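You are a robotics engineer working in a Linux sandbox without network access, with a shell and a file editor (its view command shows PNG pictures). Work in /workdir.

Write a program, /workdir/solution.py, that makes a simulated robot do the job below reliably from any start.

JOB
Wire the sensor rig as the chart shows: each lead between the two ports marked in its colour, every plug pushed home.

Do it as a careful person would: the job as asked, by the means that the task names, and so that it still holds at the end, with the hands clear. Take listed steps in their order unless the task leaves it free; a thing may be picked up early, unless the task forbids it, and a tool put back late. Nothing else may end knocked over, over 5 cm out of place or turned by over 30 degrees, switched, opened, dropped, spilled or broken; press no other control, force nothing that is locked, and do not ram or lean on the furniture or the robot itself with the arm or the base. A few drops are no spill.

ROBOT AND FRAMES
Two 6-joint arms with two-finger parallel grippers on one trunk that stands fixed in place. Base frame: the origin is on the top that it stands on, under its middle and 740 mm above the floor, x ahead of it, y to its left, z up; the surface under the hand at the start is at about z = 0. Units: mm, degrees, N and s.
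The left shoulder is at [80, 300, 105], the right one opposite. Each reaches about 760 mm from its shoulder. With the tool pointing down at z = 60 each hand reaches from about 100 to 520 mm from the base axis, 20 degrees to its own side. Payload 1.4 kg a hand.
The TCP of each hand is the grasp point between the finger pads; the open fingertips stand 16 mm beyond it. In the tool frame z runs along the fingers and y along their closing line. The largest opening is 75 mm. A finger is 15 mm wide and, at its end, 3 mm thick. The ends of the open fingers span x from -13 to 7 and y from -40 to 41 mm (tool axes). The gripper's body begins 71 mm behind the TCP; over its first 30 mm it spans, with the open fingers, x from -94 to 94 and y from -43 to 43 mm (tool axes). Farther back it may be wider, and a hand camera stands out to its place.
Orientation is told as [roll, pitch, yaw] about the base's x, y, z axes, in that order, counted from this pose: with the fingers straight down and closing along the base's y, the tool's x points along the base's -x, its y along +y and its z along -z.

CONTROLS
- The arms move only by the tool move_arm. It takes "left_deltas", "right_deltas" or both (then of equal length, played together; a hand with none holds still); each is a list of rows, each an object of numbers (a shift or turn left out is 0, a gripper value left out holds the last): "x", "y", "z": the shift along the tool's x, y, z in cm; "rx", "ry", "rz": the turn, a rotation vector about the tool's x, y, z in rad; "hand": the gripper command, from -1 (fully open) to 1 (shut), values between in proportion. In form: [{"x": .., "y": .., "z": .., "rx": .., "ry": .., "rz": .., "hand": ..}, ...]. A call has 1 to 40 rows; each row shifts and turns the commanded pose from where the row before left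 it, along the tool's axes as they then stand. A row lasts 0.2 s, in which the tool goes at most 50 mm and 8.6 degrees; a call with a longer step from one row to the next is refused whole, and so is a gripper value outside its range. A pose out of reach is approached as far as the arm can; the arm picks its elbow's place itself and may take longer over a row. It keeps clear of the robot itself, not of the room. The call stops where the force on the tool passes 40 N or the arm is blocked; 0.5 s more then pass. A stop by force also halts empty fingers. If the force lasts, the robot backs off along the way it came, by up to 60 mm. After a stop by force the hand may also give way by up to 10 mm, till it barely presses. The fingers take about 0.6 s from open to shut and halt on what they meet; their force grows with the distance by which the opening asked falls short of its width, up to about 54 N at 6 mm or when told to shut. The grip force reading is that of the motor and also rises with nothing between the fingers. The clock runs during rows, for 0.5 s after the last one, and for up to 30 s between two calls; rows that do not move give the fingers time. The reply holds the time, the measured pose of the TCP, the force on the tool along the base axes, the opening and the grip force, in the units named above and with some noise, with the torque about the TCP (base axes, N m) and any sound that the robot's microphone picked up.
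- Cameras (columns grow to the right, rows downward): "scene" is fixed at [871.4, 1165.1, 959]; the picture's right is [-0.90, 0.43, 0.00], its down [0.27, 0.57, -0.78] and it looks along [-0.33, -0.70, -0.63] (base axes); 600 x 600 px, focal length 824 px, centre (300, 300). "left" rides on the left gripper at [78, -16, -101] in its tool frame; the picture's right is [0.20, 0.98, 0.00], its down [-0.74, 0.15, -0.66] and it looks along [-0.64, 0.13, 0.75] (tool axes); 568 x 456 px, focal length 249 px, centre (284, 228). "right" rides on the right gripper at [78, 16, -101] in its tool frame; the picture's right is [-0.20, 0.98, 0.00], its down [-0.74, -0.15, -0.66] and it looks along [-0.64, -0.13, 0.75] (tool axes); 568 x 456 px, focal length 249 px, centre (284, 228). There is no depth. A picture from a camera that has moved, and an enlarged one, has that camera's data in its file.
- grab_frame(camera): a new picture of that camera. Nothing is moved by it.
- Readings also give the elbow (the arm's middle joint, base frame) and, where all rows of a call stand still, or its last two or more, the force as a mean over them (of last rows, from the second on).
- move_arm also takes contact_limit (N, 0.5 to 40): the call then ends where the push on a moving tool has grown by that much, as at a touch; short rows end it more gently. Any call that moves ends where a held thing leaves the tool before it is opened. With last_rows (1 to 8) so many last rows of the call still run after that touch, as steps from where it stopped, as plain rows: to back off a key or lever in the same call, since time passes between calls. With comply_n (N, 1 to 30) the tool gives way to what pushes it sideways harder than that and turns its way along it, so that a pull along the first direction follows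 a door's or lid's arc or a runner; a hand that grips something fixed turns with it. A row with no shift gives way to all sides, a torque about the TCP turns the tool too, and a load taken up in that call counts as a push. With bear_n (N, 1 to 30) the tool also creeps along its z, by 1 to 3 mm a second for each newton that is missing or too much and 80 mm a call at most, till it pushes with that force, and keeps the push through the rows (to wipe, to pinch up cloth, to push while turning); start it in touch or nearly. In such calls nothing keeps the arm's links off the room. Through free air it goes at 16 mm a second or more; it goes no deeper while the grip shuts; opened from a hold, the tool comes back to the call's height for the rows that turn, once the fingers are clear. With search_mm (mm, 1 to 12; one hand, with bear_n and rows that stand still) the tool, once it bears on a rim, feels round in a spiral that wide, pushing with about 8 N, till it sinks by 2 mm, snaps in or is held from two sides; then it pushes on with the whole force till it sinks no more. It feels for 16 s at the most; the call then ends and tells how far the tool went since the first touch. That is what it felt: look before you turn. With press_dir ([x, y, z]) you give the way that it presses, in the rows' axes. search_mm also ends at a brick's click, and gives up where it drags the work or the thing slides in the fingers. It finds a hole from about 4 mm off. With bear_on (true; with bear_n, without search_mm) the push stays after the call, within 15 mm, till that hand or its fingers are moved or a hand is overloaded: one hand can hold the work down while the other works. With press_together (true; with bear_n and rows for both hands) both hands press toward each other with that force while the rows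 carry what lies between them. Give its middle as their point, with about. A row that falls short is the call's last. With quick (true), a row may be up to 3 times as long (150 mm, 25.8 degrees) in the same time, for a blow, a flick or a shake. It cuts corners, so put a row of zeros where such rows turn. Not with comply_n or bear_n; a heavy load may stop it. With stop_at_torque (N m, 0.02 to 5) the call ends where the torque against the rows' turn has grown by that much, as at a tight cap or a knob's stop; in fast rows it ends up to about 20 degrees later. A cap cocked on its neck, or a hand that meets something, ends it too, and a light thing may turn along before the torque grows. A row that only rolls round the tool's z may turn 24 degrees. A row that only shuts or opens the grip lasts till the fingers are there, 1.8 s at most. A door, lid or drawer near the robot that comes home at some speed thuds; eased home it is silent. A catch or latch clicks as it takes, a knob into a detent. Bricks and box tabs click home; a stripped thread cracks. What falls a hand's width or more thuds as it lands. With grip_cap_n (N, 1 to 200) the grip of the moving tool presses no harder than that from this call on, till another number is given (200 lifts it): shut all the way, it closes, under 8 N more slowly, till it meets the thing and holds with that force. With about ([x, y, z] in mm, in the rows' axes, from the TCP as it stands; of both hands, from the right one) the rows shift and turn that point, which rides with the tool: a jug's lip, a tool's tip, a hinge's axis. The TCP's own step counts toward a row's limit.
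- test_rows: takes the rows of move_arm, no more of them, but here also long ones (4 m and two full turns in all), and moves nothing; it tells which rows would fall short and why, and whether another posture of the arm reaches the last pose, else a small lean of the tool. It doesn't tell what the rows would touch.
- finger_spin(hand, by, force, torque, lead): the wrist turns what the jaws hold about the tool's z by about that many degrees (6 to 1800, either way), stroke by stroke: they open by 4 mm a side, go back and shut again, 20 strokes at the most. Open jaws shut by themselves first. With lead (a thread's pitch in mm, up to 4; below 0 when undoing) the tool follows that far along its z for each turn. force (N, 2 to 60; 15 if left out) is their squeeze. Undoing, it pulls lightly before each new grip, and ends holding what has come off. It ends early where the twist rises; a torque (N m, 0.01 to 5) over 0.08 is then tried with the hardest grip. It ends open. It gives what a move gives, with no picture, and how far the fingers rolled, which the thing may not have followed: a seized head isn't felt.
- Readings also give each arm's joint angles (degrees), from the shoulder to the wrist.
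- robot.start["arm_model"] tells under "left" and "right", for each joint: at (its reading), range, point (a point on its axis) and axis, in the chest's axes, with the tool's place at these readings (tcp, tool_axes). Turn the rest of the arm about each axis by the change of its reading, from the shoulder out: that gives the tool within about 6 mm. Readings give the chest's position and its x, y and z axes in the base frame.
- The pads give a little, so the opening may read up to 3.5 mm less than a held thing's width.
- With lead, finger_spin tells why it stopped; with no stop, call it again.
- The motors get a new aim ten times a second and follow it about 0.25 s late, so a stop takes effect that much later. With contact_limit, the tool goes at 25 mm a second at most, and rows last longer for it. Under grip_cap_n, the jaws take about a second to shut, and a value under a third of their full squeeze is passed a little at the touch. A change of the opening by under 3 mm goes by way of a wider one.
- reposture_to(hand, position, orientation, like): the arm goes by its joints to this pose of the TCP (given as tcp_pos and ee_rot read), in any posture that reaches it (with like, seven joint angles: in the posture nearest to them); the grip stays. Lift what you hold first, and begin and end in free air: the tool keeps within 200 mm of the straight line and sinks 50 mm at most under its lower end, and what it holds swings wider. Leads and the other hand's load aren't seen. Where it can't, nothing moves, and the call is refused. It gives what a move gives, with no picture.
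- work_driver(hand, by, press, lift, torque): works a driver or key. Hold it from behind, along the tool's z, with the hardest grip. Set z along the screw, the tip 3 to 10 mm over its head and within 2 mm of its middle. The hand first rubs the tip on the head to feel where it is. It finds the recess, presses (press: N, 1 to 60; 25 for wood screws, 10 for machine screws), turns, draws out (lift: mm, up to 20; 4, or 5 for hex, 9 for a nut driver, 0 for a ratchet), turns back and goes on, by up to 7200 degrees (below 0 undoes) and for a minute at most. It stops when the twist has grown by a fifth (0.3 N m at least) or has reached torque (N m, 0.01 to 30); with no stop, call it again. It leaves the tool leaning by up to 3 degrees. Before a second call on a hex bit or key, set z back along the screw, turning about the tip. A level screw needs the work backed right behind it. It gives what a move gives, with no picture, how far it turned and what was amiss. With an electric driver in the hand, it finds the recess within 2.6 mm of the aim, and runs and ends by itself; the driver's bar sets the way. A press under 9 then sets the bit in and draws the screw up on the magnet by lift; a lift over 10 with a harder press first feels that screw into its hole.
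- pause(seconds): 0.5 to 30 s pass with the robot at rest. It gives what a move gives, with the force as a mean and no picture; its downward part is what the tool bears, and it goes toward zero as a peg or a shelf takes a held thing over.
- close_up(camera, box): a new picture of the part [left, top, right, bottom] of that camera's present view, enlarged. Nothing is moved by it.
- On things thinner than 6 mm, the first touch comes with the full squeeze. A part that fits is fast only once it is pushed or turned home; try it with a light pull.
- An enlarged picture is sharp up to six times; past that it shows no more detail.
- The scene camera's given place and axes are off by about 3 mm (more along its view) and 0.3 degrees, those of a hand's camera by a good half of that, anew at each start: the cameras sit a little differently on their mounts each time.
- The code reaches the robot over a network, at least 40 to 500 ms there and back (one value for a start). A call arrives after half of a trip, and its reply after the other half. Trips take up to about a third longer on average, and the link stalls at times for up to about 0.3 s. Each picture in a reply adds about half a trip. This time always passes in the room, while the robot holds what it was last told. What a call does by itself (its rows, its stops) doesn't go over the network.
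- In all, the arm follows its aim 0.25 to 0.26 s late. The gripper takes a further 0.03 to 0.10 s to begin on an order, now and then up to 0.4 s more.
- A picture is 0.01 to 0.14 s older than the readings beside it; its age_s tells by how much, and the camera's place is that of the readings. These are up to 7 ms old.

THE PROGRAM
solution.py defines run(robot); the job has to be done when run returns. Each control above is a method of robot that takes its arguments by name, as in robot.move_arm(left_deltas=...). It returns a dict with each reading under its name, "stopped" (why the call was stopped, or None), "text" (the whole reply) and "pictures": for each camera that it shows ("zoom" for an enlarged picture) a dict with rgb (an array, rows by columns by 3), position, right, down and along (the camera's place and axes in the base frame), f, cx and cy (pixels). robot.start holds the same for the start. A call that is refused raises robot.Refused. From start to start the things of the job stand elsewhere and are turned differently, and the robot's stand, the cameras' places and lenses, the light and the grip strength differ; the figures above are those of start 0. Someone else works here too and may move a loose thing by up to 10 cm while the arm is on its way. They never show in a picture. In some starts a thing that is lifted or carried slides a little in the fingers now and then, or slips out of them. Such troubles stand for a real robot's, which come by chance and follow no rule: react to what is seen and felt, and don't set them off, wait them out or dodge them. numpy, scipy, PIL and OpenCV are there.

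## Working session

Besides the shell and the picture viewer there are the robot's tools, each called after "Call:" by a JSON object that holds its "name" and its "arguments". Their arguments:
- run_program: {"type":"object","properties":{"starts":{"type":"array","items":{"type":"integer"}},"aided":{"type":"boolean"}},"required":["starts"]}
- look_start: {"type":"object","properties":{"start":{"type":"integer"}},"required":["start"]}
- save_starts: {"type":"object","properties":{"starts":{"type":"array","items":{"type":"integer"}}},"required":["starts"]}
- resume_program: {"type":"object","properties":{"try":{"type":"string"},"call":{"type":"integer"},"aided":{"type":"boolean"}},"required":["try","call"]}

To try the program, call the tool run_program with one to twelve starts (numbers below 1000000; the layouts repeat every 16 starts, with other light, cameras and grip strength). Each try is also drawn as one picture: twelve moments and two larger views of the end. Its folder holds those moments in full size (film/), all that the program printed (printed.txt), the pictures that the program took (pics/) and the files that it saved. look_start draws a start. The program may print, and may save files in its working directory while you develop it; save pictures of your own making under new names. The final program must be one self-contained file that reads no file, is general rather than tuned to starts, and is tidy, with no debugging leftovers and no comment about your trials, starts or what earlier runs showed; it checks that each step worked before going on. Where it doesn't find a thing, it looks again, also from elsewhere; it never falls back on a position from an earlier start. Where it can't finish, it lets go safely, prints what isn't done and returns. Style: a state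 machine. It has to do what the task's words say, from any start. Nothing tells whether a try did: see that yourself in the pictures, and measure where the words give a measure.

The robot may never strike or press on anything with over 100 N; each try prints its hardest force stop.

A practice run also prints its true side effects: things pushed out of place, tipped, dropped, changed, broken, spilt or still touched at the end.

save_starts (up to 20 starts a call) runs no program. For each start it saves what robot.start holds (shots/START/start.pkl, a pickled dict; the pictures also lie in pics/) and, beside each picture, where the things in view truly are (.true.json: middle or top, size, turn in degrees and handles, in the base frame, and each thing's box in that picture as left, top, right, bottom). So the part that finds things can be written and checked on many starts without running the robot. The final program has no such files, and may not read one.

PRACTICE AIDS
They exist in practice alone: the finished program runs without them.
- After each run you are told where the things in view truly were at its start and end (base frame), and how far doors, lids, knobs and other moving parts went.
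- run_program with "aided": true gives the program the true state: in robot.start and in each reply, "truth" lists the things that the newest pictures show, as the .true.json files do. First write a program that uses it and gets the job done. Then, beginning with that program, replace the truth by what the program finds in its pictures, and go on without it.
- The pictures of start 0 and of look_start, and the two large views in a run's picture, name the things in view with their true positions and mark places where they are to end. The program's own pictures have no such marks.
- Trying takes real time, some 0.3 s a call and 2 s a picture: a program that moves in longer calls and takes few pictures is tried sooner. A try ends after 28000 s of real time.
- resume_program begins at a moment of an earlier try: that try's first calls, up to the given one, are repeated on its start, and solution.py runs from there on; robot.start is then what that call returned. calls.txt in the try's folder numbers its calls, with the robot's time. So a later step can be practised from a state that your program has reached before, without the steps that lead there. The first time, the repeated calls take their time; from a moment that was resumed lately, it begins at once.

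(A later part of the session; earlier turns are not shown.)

View /workdir/v/a.png

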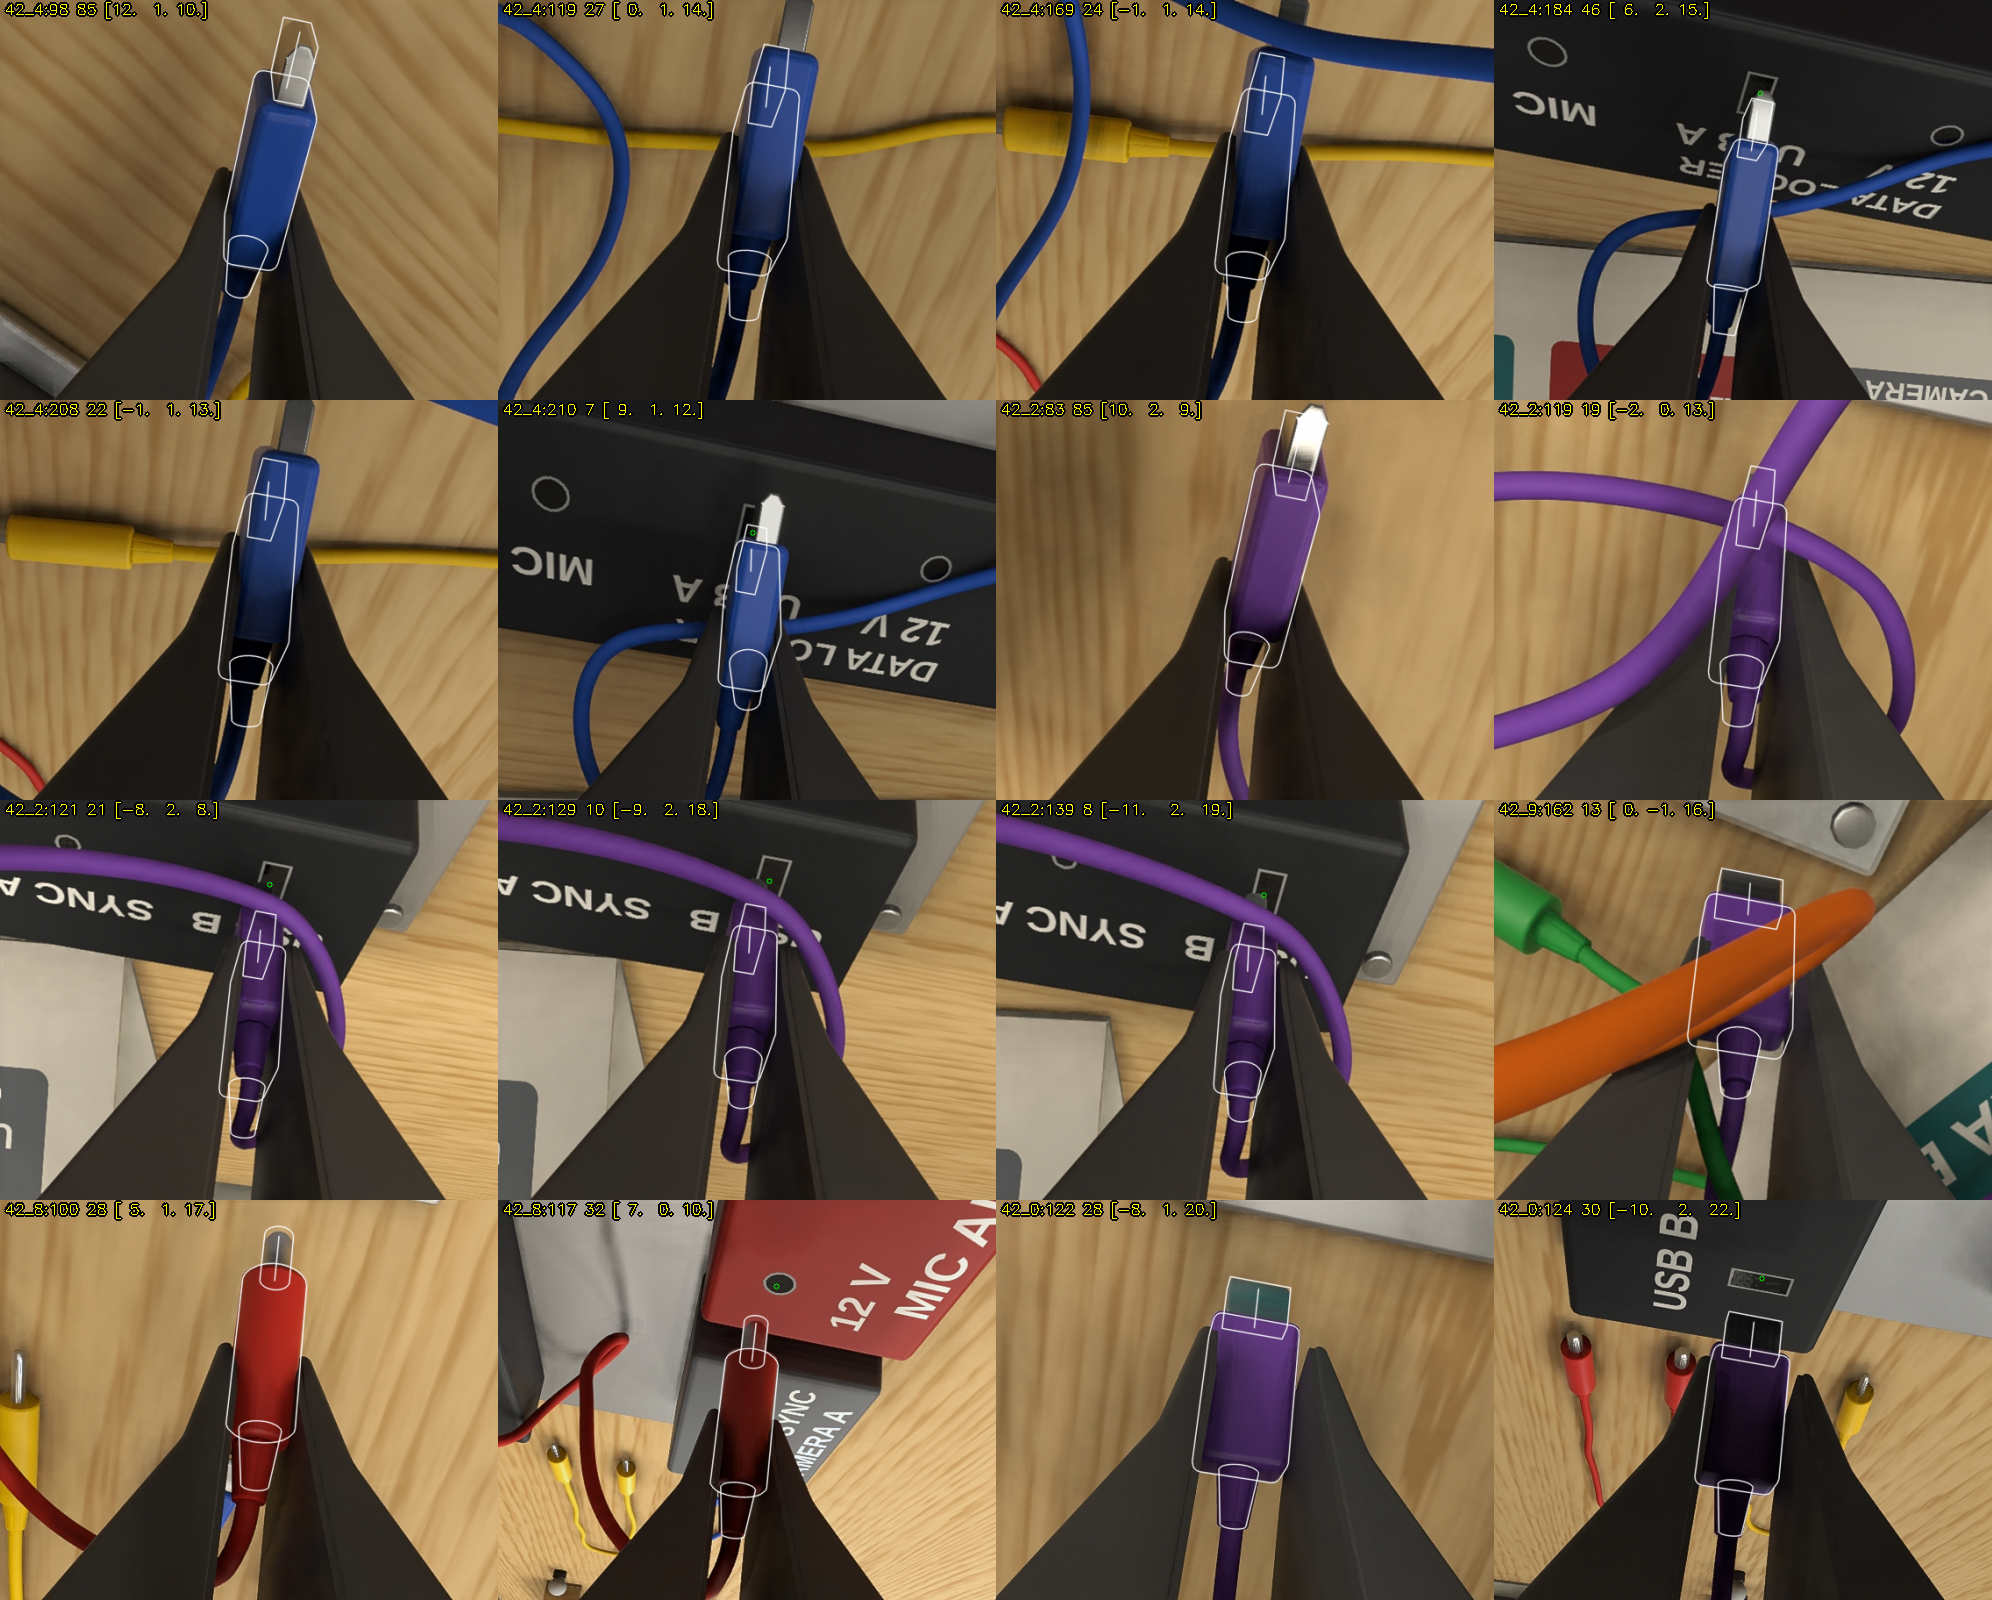

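```bash
cd /workdir && cp -r src src_042 && wc -l src/*.py && cat src/6_job.py
```

```text
  152 src/1_base.py
  252 src/2_view.py
  318 src/3_plug.py
  302 src/4_arm.py
  219 src/5_plan.py
  594 src/6_job.py
 1837 total
# -------------------------------------------------------------------- the job

CARRY_HEIGHT, HOIST_HEIGHT = 190.0, 450.0
FIRM, LIGHT = 60.0, 9.0
# The torque (N mm) with which the turn of a plug begins.
FIRST_TORQUE = 100.0
UPRIGHT, STEEPEST = (-12.0, 26.0), 104.0
# How a plug is expected to sit in the grip after a turn: its angle, its middle, and their spread.
TURNED_ANGLE, TURNED_MIDDLE, TURNED_SPREAD = 20.0, (-1.0, 0.0, 14.0), (18, 6, 5, 1)
# The joint angles through which the right arm is put away.
PARKING = [(25, -20, 105, 75, 90, 0), (25, -35, 85, 15, 90, 0), (25, -18, 45, -10, 90, 0)]
# Places to look at, in turn, for a plug that the scene camera doesn't show.
SEARCH_PLACES = np.array([(-260, -90, 0), (-270, 60, 0), (250, -90, 0), (260, 60, 0), (-90, -170, 0),
                          (60, -150, 0), (-70, 20, 0), (80, 20, 0), (-420, -20, 0), (400, 20, 0),
                          (-260, -240, 0)], float)
# Views of the rig for the calibration: (x of the aim, slew, tilt).
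CALIBRATION_VIEWS = [(90, -60, -25), (100, -15, 5), (60, 55, -10), (-70, 70, -25), (-110, 20, 0), (-60, -45, -10)]
# For each try at a port, the side from which the tip comes up to it.
SIDES = [180, 90, -90, 0, 180]
# Views of the finished ports: the scene camera's, then the hand camera's with these slews.
INSPECTIONS = [None, 0, -45, 45]
# How far the readings take a tip that rests on the rig's top to be under it.
PRESSED_IN = 0.8
SEATING_FORCE = 24.0
# How often a plug may go wrong before it is put aside, a lead be taken up, and the arm be stopped.
MOST_SETBACKS, MOST_ROUNDS, MOST_BLOCKINGS = 12, 8, 60


def in_order(wiring):
    """The leads in the order of work: short ones near the middle first, so that long ones lie on top."""
    def span(lead):
        ends = PORTS[lead[1]]
        return np.linalg.norm(ends[1] - ends[0]) + abs(ends[:, 0]).max()

    return dict(sorted(wiring.items(), key=span))


class Job:
    """The state machine: each state is a method that returns the next state."""

    def __init__(self, robot):
        self.robot, self.sounds = robot, []
        self.arm = Arm(robot, "left", self.sounds)
        self.eyes = Eyes(robot, self.arm)
        self.room = Room(self.arm)
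        self.wiring = {}
        self.colour = self.port = self.plug = self.held = self.hint = self.mouth = None
        self.rounds, self.retakes, self.refused = Counter(), Counter(), {}
        self.blockings = self.setbacks = self.misses = self.stalls = self.inspected = 0

    def run(self):
        state = self.prepare
        while state is not None:
            state = self.step(state)

    def step(self, state):
        try:
            return state()
        except Blocked:
            self.blockings += 1
            return self.back_off if self.blockings < MOST_BLOCKINGS else self.give_up

    # helpers

    @property
    def kind(self):
        return PORT_KINDS[self.port]

    @property
    def tether(self):
        """Where the lead's other end is plugged in, if it is."""
        ports = [port for port in self.wiring[self.colour] if port in self.room.standing]
        return PORTS[ports[0]] if ports else None

    def heard(self, sound, since):
        return any(sound in words for words in self.sounds[since:])

    def popped(self):
        """How many of the plugs that are taken to be home have been heard to come loose."""
        words = " ".join(self.sounds)
        return len(self.room.standing) - words.count("snap") + words.count("pop")

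    def open_ports(self):
        return [(colour, port) for colour, ports in self.wiring.items()
                for port in ports if port not in self.room.standing]

    def setback(self, state):
        """Go on with `state`, unless this plug has used up its tries for now."""
        self.setbacks += 1
        return state if self.setbacks < MOST_SETBACKS else self.put_aside

    def go(self, T, height=CARRY_HEIGHT, **options):
        self.arm.trim = np.zeros(3)
        self.arm.follow(self.room.route(T, height), **options)

    def hover(self, grasp):
        near = separation(grasp.above, self.arm.tool())[0] < 90
        self.go(grasp.above, grasp.above[2, 3] + 25 if near else CARRY_HEIGHT, rest=1, opening=grasp.opening)

    def same_side(self, T):
        """Whether the hand can get to this pose without passing over the rig."""
        way = np.linspace(self.arm.tool()[:3, 3], T[:3, 3], 10) * [1, 1, 0]
        return box_distance(way, PLATE).min() > 10

    def visit(self, target, **wishes):
        pose = self.room.viewpoint(np.asarray(target, float), **wishes)
        if pose is not None:
            self.go(pose, CARRY_HEIGHT if self.room.standing else min(150.0, pose[2, 3]), rest=1)
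        return pose is not None

    def paint(self, view):
        """Where the lead's paint shows; UNSURE where the chart or the rig could mislead."""
        mask = paint_map(view.rgb, self.colour)
        sheet = corners(np.array([[*-CHART_HALF - 6, 0], [*CHART_HALF + 6, 1]]))
        others = [apply(self.room.chart, sheet)]
        if self.colour == "red":
            others.append(corners(AMPLIFIER + [[-3], [3]]))
        for port, colour in self.room.standing.items():
            if colour == self.colour:
                others.append(PORTS[port] + corners(np.array([(-11, -11, -2), (11, 11, BODY + SLEEVE)])))
        for points in others:
            mask[hull_mask(view, points) & (mask > 0)] = UNSURE
        return mask

    def holding(self):
        kind = self.kind
        return kind.thickness - 3.5 < self.arm.opening < kind.width + 3.0

    def see_held(self, spread, ahead=0.0, known=False):
        """Measure how the plug sits in the hand; returns the view, or None if the plug isn't there.

        A plug whose pose is `known` may be hidden by cables; its pose is then left as it is.
        """
        if not self.holding():
            return None
        aim = apply(self.arm.tool() @ self.held, [(self.kind.tip + ahead) / 2 - 8, 0, 0])
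        view = self.eyes.look_at(self.arm.side, aim, 30 + (self.kind.tip + ahead) / 2)
        fit = fit_held_plug(view, paint_map(view.rgb, self.colour, 10), self.kind, self.arm.tool(),
                            self.held, np.array(spread))
        if fit.quality < 0.4:
            return view if known else None
        self.held = fit.pose
        return view

    def next_for_held(self):
        """The state that suits the way the plug sits in the hand."""
        angle = plug_angle(self.held)
        if self.upright():
            return self.line_up
        return self.turn if 0 < angle < STEEPEST and apply(self.held, PIVOT)[0] > -15 else self.lay_down

    def upright(self, leeway=0.0):
        """Whether the held plug is near enough to the fingers' direction; a stiff one may be less so."""
        most = UPRIGHT[1] + 6 * min((self.kind is USB) + self.stalls, 2)
        return UPRIGHT[0] - leeway < plug_angle(self.held) < most + leeway

    # states: getting to know the place

    def prepare(self):
        """Stretch the right arm straight up, out of the way."""
        spare = Arm(self.robot, "right", self.sounds)
        stops = np.vstack([spare.chain.start, PARKING])
        try:
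            spare.follow([q for start, end in zip(stops, stops[1:]) for q in np.linspace(start, end, 14)[1:]])
        except Blocked:
            print("The right arm could not be parked.")
        return self.find_rig

    def find_rig(self):
        arm = self.arm
        for (out, tilt), facing in product(((220, -10), (190, -6), (300, -18)), (-35.0, -55.0, -10.0, 25.0)):
            T = frame(tool_axes(facing + 180, tilt), arm.foot() + out * heading(facing) + 180 * UP)
            up = arm.raised(arm.tool(), 150.0)
            arm.follow([up] + arm.swing(up, arm.joints(T), 150.0), rest=1, opening=FULL_OPENING)
            view = self.eyes.look(arm.side)
            for rig in rig_guesses(view):
                rough = view.moved(invert(rig) @ view.pose)
                pixels = find_ports(rough, 22.0)
                if len(pixels) >= 4:
                    pixels = find_ports(refit_camera(rough, pixels), 6.0)
                if len(pixels) >= 7:
                    arm.anchor(invert(rig))
                    arm.learn(view, pixels)
                    return self.calibrate
        print("Not done: the rig was not found.")
        return None

    def calibrate(self):
        """Look at the ports from several postures, to learn where the hand truly is."""
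        for x, slew, tilt in CALIBRATION_VIEWS:
            if self.visit((x, 0, TOP), distance=190, slew=slew, tilt=tilt):
                view = self.eyes.look(self.arm.side)
                pixels = find_ports(view, 16.0)
                if len(pixels) >= 4:
                    pixels = find_ports(refit_camera(view, pixels), 3.0)
                if len(pixels) >= 5:
                    self.arm.learn(view, pixels)
        if len(self.arm.sightings) < 30:
            print("Not done: the rig's ports were not seen well enough.")
            return None
        return self.study_chart

    def study_chart(self):
        self.visit(SEARCH_PLACES[-1])
        view = self.eyes.look_at("scene", np.zeros(3), 190)
        pixels = find_ports(view, 20.0)
        if len(pixels) >= 5:
            self.eyes.scene_pose = refit_camera(view, pixels, 6.0).pose
        for slew in (None, -30, 0, -60, 30, -15):
            middle = (chart_pose(CHART_GUESS) if self.room.chart is None else self.room.chart)[:3, 3]
            if slew is None or self.visit(middle, distance=380, slew=slew, tilt=-65):
                view = self.eyes.look_at("scene" if slew is None else self.arm.side, middle, 330)
                sheet = find_chart(view)
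                if sheet is not None:
                    self.room.chart, self.wiring = sheet, in_order(read_chart(view, sheet) or {})
                if self.wiring:
                    return self.choose
        print("Not done: the chart could not be read.")
        return None

    # states: one plug

    def choose(self):
        """Take up the next open port, once it is clear which ones are open."""
        todo = [(colour, port) for colour, port in self.open_ports() if self.rounds[colour] < MOST_ROUNDS]
        if self.popped() > 0 and self.heard("pop", self.inspected) or not todo and self.heard("snap", self.inspected):
            return self.inspect
        if not todo:
            return self.finish
        self.take_up(*todo[0])
        self.rounds[self.colour] += 1
        return self.search

    def take_up(self, colour, port):
        self.colour, self.port, self.hint = colour, port, None
        self.setbacks = self.misses = self.stalls = 0
        self.refused = {"grasp": [], "wall": [], "place": []}

    def loose_plugs(self, camera, view):
        """Each loose plug of the lead's colour that the view shows, measured in an enlarged view."""
        spots = thick_spots(view, self.paint(view), self.kind)
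        spots = [spot for spot in spots if box_distance(spot, PLATE) < 380 and spot[1] < 330]
        if self.hint is not None:
            spots.sort(key=lambda spot: np.linalg.norm(spot - self.hint) > 60)
        for spot in spots[:4]:
            close = self.eyes.look_at(camera, spot, 50)
            fit = fit_loose_plug(close, self.paint(close), self.kind, spot)
            if fit.quality > 0.5:
                yield fit.pose

    def views_for_search(self):
        hint = self.hint if self.hint is not None else self.tether
        if self.hint is not None and self.visit(self.hint):
            yield self.arm.side, self.eyes.look(self.arm.side)
        yield "scene", self.eyes.look_at("scene", np.array([0.0, -40.0, 0.0]), 370)
        hint = PORTS[self.wiring[self.colour]].mean(0) if hint is None else hint
        for place in sorted(SEARCH_PLACES, key=lambda place: np.linalg.norm(place - hint)):
            if self.visit(place):
                yield self.arm.side, self.eyes.look(self.arm.side)

    def search(self):
        hinted = self.hint is not None
        for camera, view in self.views_for_search():
            choice = None
            for plug in self.loose_plugs(camera, view):
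                grasp = self.room.grasp(plug, self.kind, self.refused["grasp"])
                if grasp is None:
                    continue
                # The farther plug goes first: the other one then swings round toward the robot.
                cost = grasp.cost - 1.2 * np.linalg.norm(plug[:3, 3] - self.arm.foot())
                if choice is None or cost < choice[0]:
                    choice = cost, plug
                if self.tether is not None or hinted:
                    break
            if choice is not None:
                self.plug, self.hint = choice[1], None
                if self.tether is None:
                    self.port = min(self.wiring[self.colour],
                                    key=lambda port: np.linalg.norm(PORTS[port] - self.plug[:3, 3]))
                return self.pick
        return self.put_aside

    def pick(self):
        arm, kind = self.arm, self.kind
        grasp = self.room.grasp(self.plug, kind, self.refused["grasp"])
        if grasp is None:
            return self.setback(self.search)
        self.hint = self.plug[:3, 3]
        for _ in range(3):
            self.hover(grasp)
            view = self.eyes.look_at(arm.side, self.plug[:3, 3], 52)
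            fit = fit_loose_plug(view, self.paint(view), kind, self.plug[:3, 3], self.plug)
            previous, self.plug = grasp, fit.pose
            grasp = fit.quality > 0.45 and self.room.grasp(self.plug, kind, self.refused["grasp"],
                                                           clutter(view, self.plug, kind), grasp.pose)
            if not grasp:
                return self.setback(self.search)
            distance, angle = separation(previous.pose, grasp.pose)
            if distance < 25 and angle < 25:
                break
        else:
            self.hover(grasp)
        self.refused["grasp"].append(grasp.pose)
        self.descend(grasp)
        held = invert(arm.tool()) @ self.plug
        arm.grip(0.0, FIRM)
        if self.holding():
            self.held, self.misses, self.stalls = self.squared(held), 0, 0
            arm.line(grasp.above, 25.0, rest=1)
            if self.holding() and (not 0 < plug_angle(self.held) < STEEPEST or self.see_held((1.5, 1.5, 1.5, 1))):
                self.refused["grasp"].pop()
                self.hint = None
                return self.next_for_held()
            arm.line(shifted(grasp.pose, 5 * UP), 25.0)
        self.held = None
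        arm.grip(grasp.opening)
        arm.line(grasp.above)
        return self.setback(self.search)

    def descend(self, grasp):
        """Lower the open fingers round the plug; one that lands on a neighbour wedges or drags it aside."""
        arm = self.arm
        for last in (False, False, True):
            path = arm.straight(arm.goal, between(grasp.above, grasp.pose, [0.5])[0])
            arm.follow(path + arm.straight(path[-1], grasp.pose, 8.0), rest=1, opening=grasp.opening)
            arm.settle(1.5, 1)
            if last or (arm.tool() - grasp.pose)[2, 3] < 6.0:
                return
            arm.line(shifted(grasp.pose, -8 * UP), 8.0)
            if (arm.tool() - grasp.pose)[2, 3] < 5.0:
                return
            arm.grip(grasp.opening + 28)
            arm.line(grasp.above)

    def squared(self, held):
        """The plug's pose once the pads have lined it up between them."""
        across = self.kind is USB and self.arm.opening < (USB.width + USB.thickness) / 2 - 1
        return frame(euler("YX", plug_angle(held) - 90, 90 * across), held[:3, 3] * [1, 0, 1])

    def lay_down(self):
        """Lay the plug where it can be taken with the camera's side toward its tip."""
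        arm = self.arm
        pose = self.room.lay_down(self.held, self.kind, self.tether, self.refused["place"], self.eyes.free_table)
        if pose is not None:
            self.hint = (pose @ self.held)[:3, 3]
            self.refused["place"].append(self.hint)
            self.go(shifted(pose, 15 * UP), 90.0 if self.same_side(pose) else CARRY_HEIGHT)
            arm.line(pose, 8.0)
        plug = arm.tool() @ self.held
        self.plug, self.held = frame(euler("Z", azimuth(plug[:3, 0])), plug[:3, 3] * [1, 1, 0] + 6 * UP), None
        arm.grip(self.kind.width + 14)
        arm.line(shifted(arm.tool(arm.goal), 50 * UP))
        return self.setback(self.pick)

    def turn(self):
        """Push the plug's tip against a wall in a light grip, so that it swings toward upright."""
        arm, angle = self.arm, plug_angle(self.held)
        stroke = self.room.stroke(self.held, self.kind, self.tether, self.refused["wall"])
        if stroke is None:
            return self.lay_down
        if separation(stroke.outside, arm.tool())[0] < 60:
            arm.line(stroke.outside)
        else:
            self.go(stroke.outside, 110.0 if self.same_side(stroke.outside) else CARRY_HEIGHT)
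        arm.line(stroke.poses[0], 20.0, rest=1)
        arm.settle(2.5)
        if not self.holding():
            return self.lost
        arm.grip(0.0, LIGHT)
        self.push_over(stroke)
        arm.grip(0.0, FIRM)
        self.held = frame(euler("Y", TURNED_ANGLE - angle) @ self.held[:3, :3], TURNED_MIDDLE)
        arm.line(shifted(stroke.poses[-1], 30 * UP - 35 * stroke.push), 15.0, rest=1)
        if self.see_held(TURNED_SPREAD) is None:
            return self.lost
        if self.upright() or plug_angle(self.held) < angle - 20:
            return self.next_for_held()
        self.stalls += 1
        self.refused["wall"].append(stroke.site)
        return self.setback(self.next_for_held())

    def push_over(self, stroke):
        """Follow the stroke, and lean on the wall as hard as it takes to keep up with it."""
        arm, path = self.arm, self.arm.joints(stroke.poses)
        lean = arm.leaning(path[1], FIRST_TORQUE / np.linalg.norm(stroke.tip - PINCH) * stroke.push, stroke.tip)
        for pose, q, tries in zip(stroke.poses[1:], path[1:], (3, 3, 2, 2, 3)):
            for _ in range(tries):
                arm.follow([q], 6.0, lean=lean)
                lean = lean + 0.8 * (q - arm.q)
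                lack = (pose - arm.tool())[:3, 3]
                if lack @ stroke.push < 3.0 and lack[2] > -3.0:
                    break

    def lost(self):
        """The plug has left the grip, or sits in it so that it can't be made out."""
        if self.arm.opening > 2.0:
            return self.lay_down
        self.hint, self.held = self.arm.tool()[:3, 3] * [1, 1, 0], None
        self.arm.grip(30.0, FIRM)
        return self.setback(self.search)

    def line_up(self):
        """Hold the plug upright over its port, and correct its place by what the hand camera sees."""
        arm, kind, port = self.arm, self.kind, self.port
        home = self.room.seating(self.held, kind, port)
        if home is None or self.misses >= len(SIDES) or self.misses and overhang(self.held) < 6:
            return self.setback(self.lay_down)
        hover = shifted(home, (kind.tip + 16) * UP)
        if separation(arm.tool(), hover)[0] < 40 + kind.tip and self.misses:
            arm.line(hover, 20.0, rest=1)
        else:
            self.go(hover, rest=1)
        view = self.see_held((5, 3, 2.5, 0.7) if self.misses < 2 else TURNED_SPREAD, 16, self.misses < 2)
        if view is None:
            return self.lost
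        if not self.upright(6.0):
            return self.setback(self.next_for_held())
        if self.room.seating(self.held, kind, port) is None or overhang(self.held) < 2:
            return self.setback(self.lay_down)
        self.mouth = None
        for place, likeness in port_sightings(view, port, 6.0)[:1]:
            sight, offset = unit(place - view.pose[:3, 3]), place - PORTS[port]
            self.mouth = PORTS[port] + offset - sight * (offset @ sight) if likeness > 0.6 else None
        return self.touch

    def tip(self):
        return apply(self.arm.tool() @ self.held, tip_of(self.kind))

    def touch(self):
        """Touch the top beside the port, which tells how far from the camera the tip is; then aim."""
        arm, tip = self.arm, tip_of(self.kind)
        sight = unit(apply(self.held, tip) - arm.lens()[:3, 3])
        mouth = PORTS[self.port] if self.mouth is None else self.mouth
        axes = self.room.seating(self.held, self.kind, self.port)[:3, :3]
        side = heading(azimuth(axes[:, 0]) + SIDES[self.misses])

        def dip(*stops, **options):
            path = [arm.goal]
            for stop in stops:
                path += arm.straight(path[-1], placed(axes, apply(self.held, tip), mouth + stop), 7.0)
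            arm.follow(path[1:], 7.0, **options)

        arm.trim = np.zeros(3)
        dip(10 * side + 10 * UP, 10 * side - 8 * UP, rest=1)
        height = np.clip(self.tip()[2] - TOP + PRESSED_IN, -6.0, 7.0 if self.mouth is not None else 2.0)
        self.held = shifted(self.held, sight * height / -(axes @ sight)[2])
        dip(10 * side + 5 * UP, *[3 * UP - 7 * side] * (self.misses > 0), 4 * UP)
        arm.settle(0.8, 3)
        return self.push

    def push(self):
        """Feel the plug into the port and press until it snaps home."""
        arm, since = self.arm, len(self.sounds)
        for _ in range(2):
            if not arm.seek(SEATING_FORCE, 5.0):
                arm.press(12.0 if self.tip()[2] < TOP - 4.5 and not self.heard("snap", since) else 1.0)
            if self.tip()[2] > TOP - 4.5 or self.heard("snap", since):
                break
            arm.press(SEATING_FORCE + 4)
            if self.heard("snap", since):
                break
        if self.heard("snap", since):
            return self.release
        self.misses += 1
        arm.line(shifted(arm.tool(), (self.kind.tip + 10) * UP), 15.0)
        return self.line_up

    def release(self):
        arm = self.arm
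        arm.grip(arm.opening + 14)
        arm.line(shifted(arm.tool(arm.goal), 70 * UP), 30.0)
        self.room.standing[self.port] = self.colour
        self.held = None
        return self.choose

    # states: checking and recovering

    def inspect(self):
        """See whether each plug that was pushed home still stands in its port."""
        self.inspected, standing, lifts = len(self.sounds), self.room.standing, {}
        for slew in INSPECTIONS:
            unsure = [port for port in standing if port not in lifts]
            if not unsure:
                break
            if slew is None:
                self.visit(SEARCH_PLACES[-1])
            elif not self.visit(PORTS[unsure].mean(0), distance=300, slew=slew, tilt=-30, lowest=CARRY_HEIGHT):
                continue
            for port in unsure:
                view = self.eyes.look_at("scene" if slew is None else self.arm.side, PORTS[port] + 20 * UP, 40)
                fit = fit_standing_plug(view, paint_map(view.rgb, standing[port]), port)
                if fit.quality > 0.55:
                    lifts[port] = max(fit.pose[2, 3] - seated(port)[2, 3], 0.0)
                elif any(likeness > 0.7 for _, likeness in port_sightings(view, port, 2.0)):
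                    del standing[port]
        suspects = [port for port in standing if self.retakes[port] < 2]
        if self.popped() <= 0 or not suspects:
            return self.choose
        port = max(suspects, key=lambda port: lifts.get(port, 2.5) - 10 * self.retakes[port])
        self.take_up(standing[port], port)
        self.plug = shifted(seated(port), lifts.get(port, 0.0) * UP)
        return self.retake

    def take_standing(self):
        """Close the fingers on the plug that stands in the port; False if the hand can't get to it."""
        arm = self.arm
        self.retakes[self.port] += 1
        for angle in (10.0, 25.0):
            held = frame(euler("Y", angle - 90), TURNED_MIDDLE)
            home = self.room.seating(held, self.kind, self.port)
            if home is not None:
                pose = shifted(home, self.plug[:3, 3] - seated(self.port)[:3, 3])
                self.go(shifted(pose, 45 * UP), opening=self.kind.width + 20)
                arm.line(pose, 10.0, rest=1)
                arm.settle(1.0)
                arm.grip(0.0, FIRM)
                self.held = held
                del self.room.standing[self.port]
                return True
        return False

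    def retake(self):
        """Take hold of a plug that may stand loose in its port, to push it home again."""
        if not self.take_standing():
            return self.inspect
        return self.push if self.holding() else self.lost

    def hoist(self):
        """Pull the lead's first end out again, lift the lead by it and let its other end down on free table."""
        arm, room = self.arm, self.room
        self.take_up(self.colour, next(port for port in self.wiring[self.colour] if port in room.standing))
        self.plug = seated(self.port)
        self.rounds[self.colour] += 1
        if not self.take_standing():
            return self.choose
        if not self.holding():
            return self.lost
        arm.line(shifted(arm.tool(), (self.kind.tip + 30) * UP), 15.0)
        free = room.lay_down(self.held, self.kind, PORTS[self.port], [], self.eyes.free_table)
        stops = [] if free is None else [(free[:3, 3] * [1, 1, 0], height) for height in (HOIST_HEIGHT, 300.0)]
        for place, height in [(PORTS[self.port] * [1, 1, 0], HOIST_HEIGHT)] + stops:
            self.go(frame(tool_axes(room.inward(place), -70.0), place + height * UP), step=30.0, rest=3)
        return self.lost if self.see_held(TURNED_SPREAD) is None else self.next_for_held()

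    def back_off(self):
        """Get clear after a stop, and take the work up again."""
        arm = self.arm
        ways = shifted(arm.tool(), 40 * UP + np.vstack([np.zeros(3), 30 * heading(np.arange(0, 360, 45))]))
        way = ways[np.argmax(np.minimum(self.room.clearance(ways, arm.opening), 15))]
        try:
            arm.line(way, 20.0)
            way = arm.tool(arm.raised(way, 120.0, 400.0))
        except Blocked:
            way = arm.tool(arm.raised(frame(tool_axes(self.room.inward(way[:3, 3]), -15.0), way[:3, 3]),
                                      CARRY_HEIGHT, 300.0))
        arm.reposture(way)
        if not self.wiring:
            return self.find_rig if not arm.sightings else self.study_chart
        if self.held is None:
            arm.grip(30.0, FIRM)
            return self.setback(self.search)
        arm.grip(0.0, FIRM)
        return self.lost if self.see_held((20, 10, 6, 1)) is None else self.setback(self.next_for_held())

    def put_aside(self):
        """Let go of the plug; lay the lead out anew if one end is home, else leave it for later."""
        if self.held is not None:
            self.lay_down()
        if self.tether is not None and self.rounds[self.colour] < MOST_ROUNDS:
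            return self.hoist
        self.wiring[self.colour] = self.wiring.pop(self.colour)
        return self.choose

    def finish(self):
        self.visit(SEARCH_PLACES[-1])
        return self.report

    def give_up(self):
        try:
            self.arm.grip(FULL_OPENING / 2)
        except Blocked:
            print("The hand could not be opened.")
        return self.report

    def report(self):
        for colour, port in self.open_ports():
            print(f"Not done: the {colour} plug is not home in port {port + 1}.")
        if self.popped() > 0:
            print("Not done: a plug was heard to come loose and was not found.")
        return None


def run(robot):
    Job(robot).run()
```

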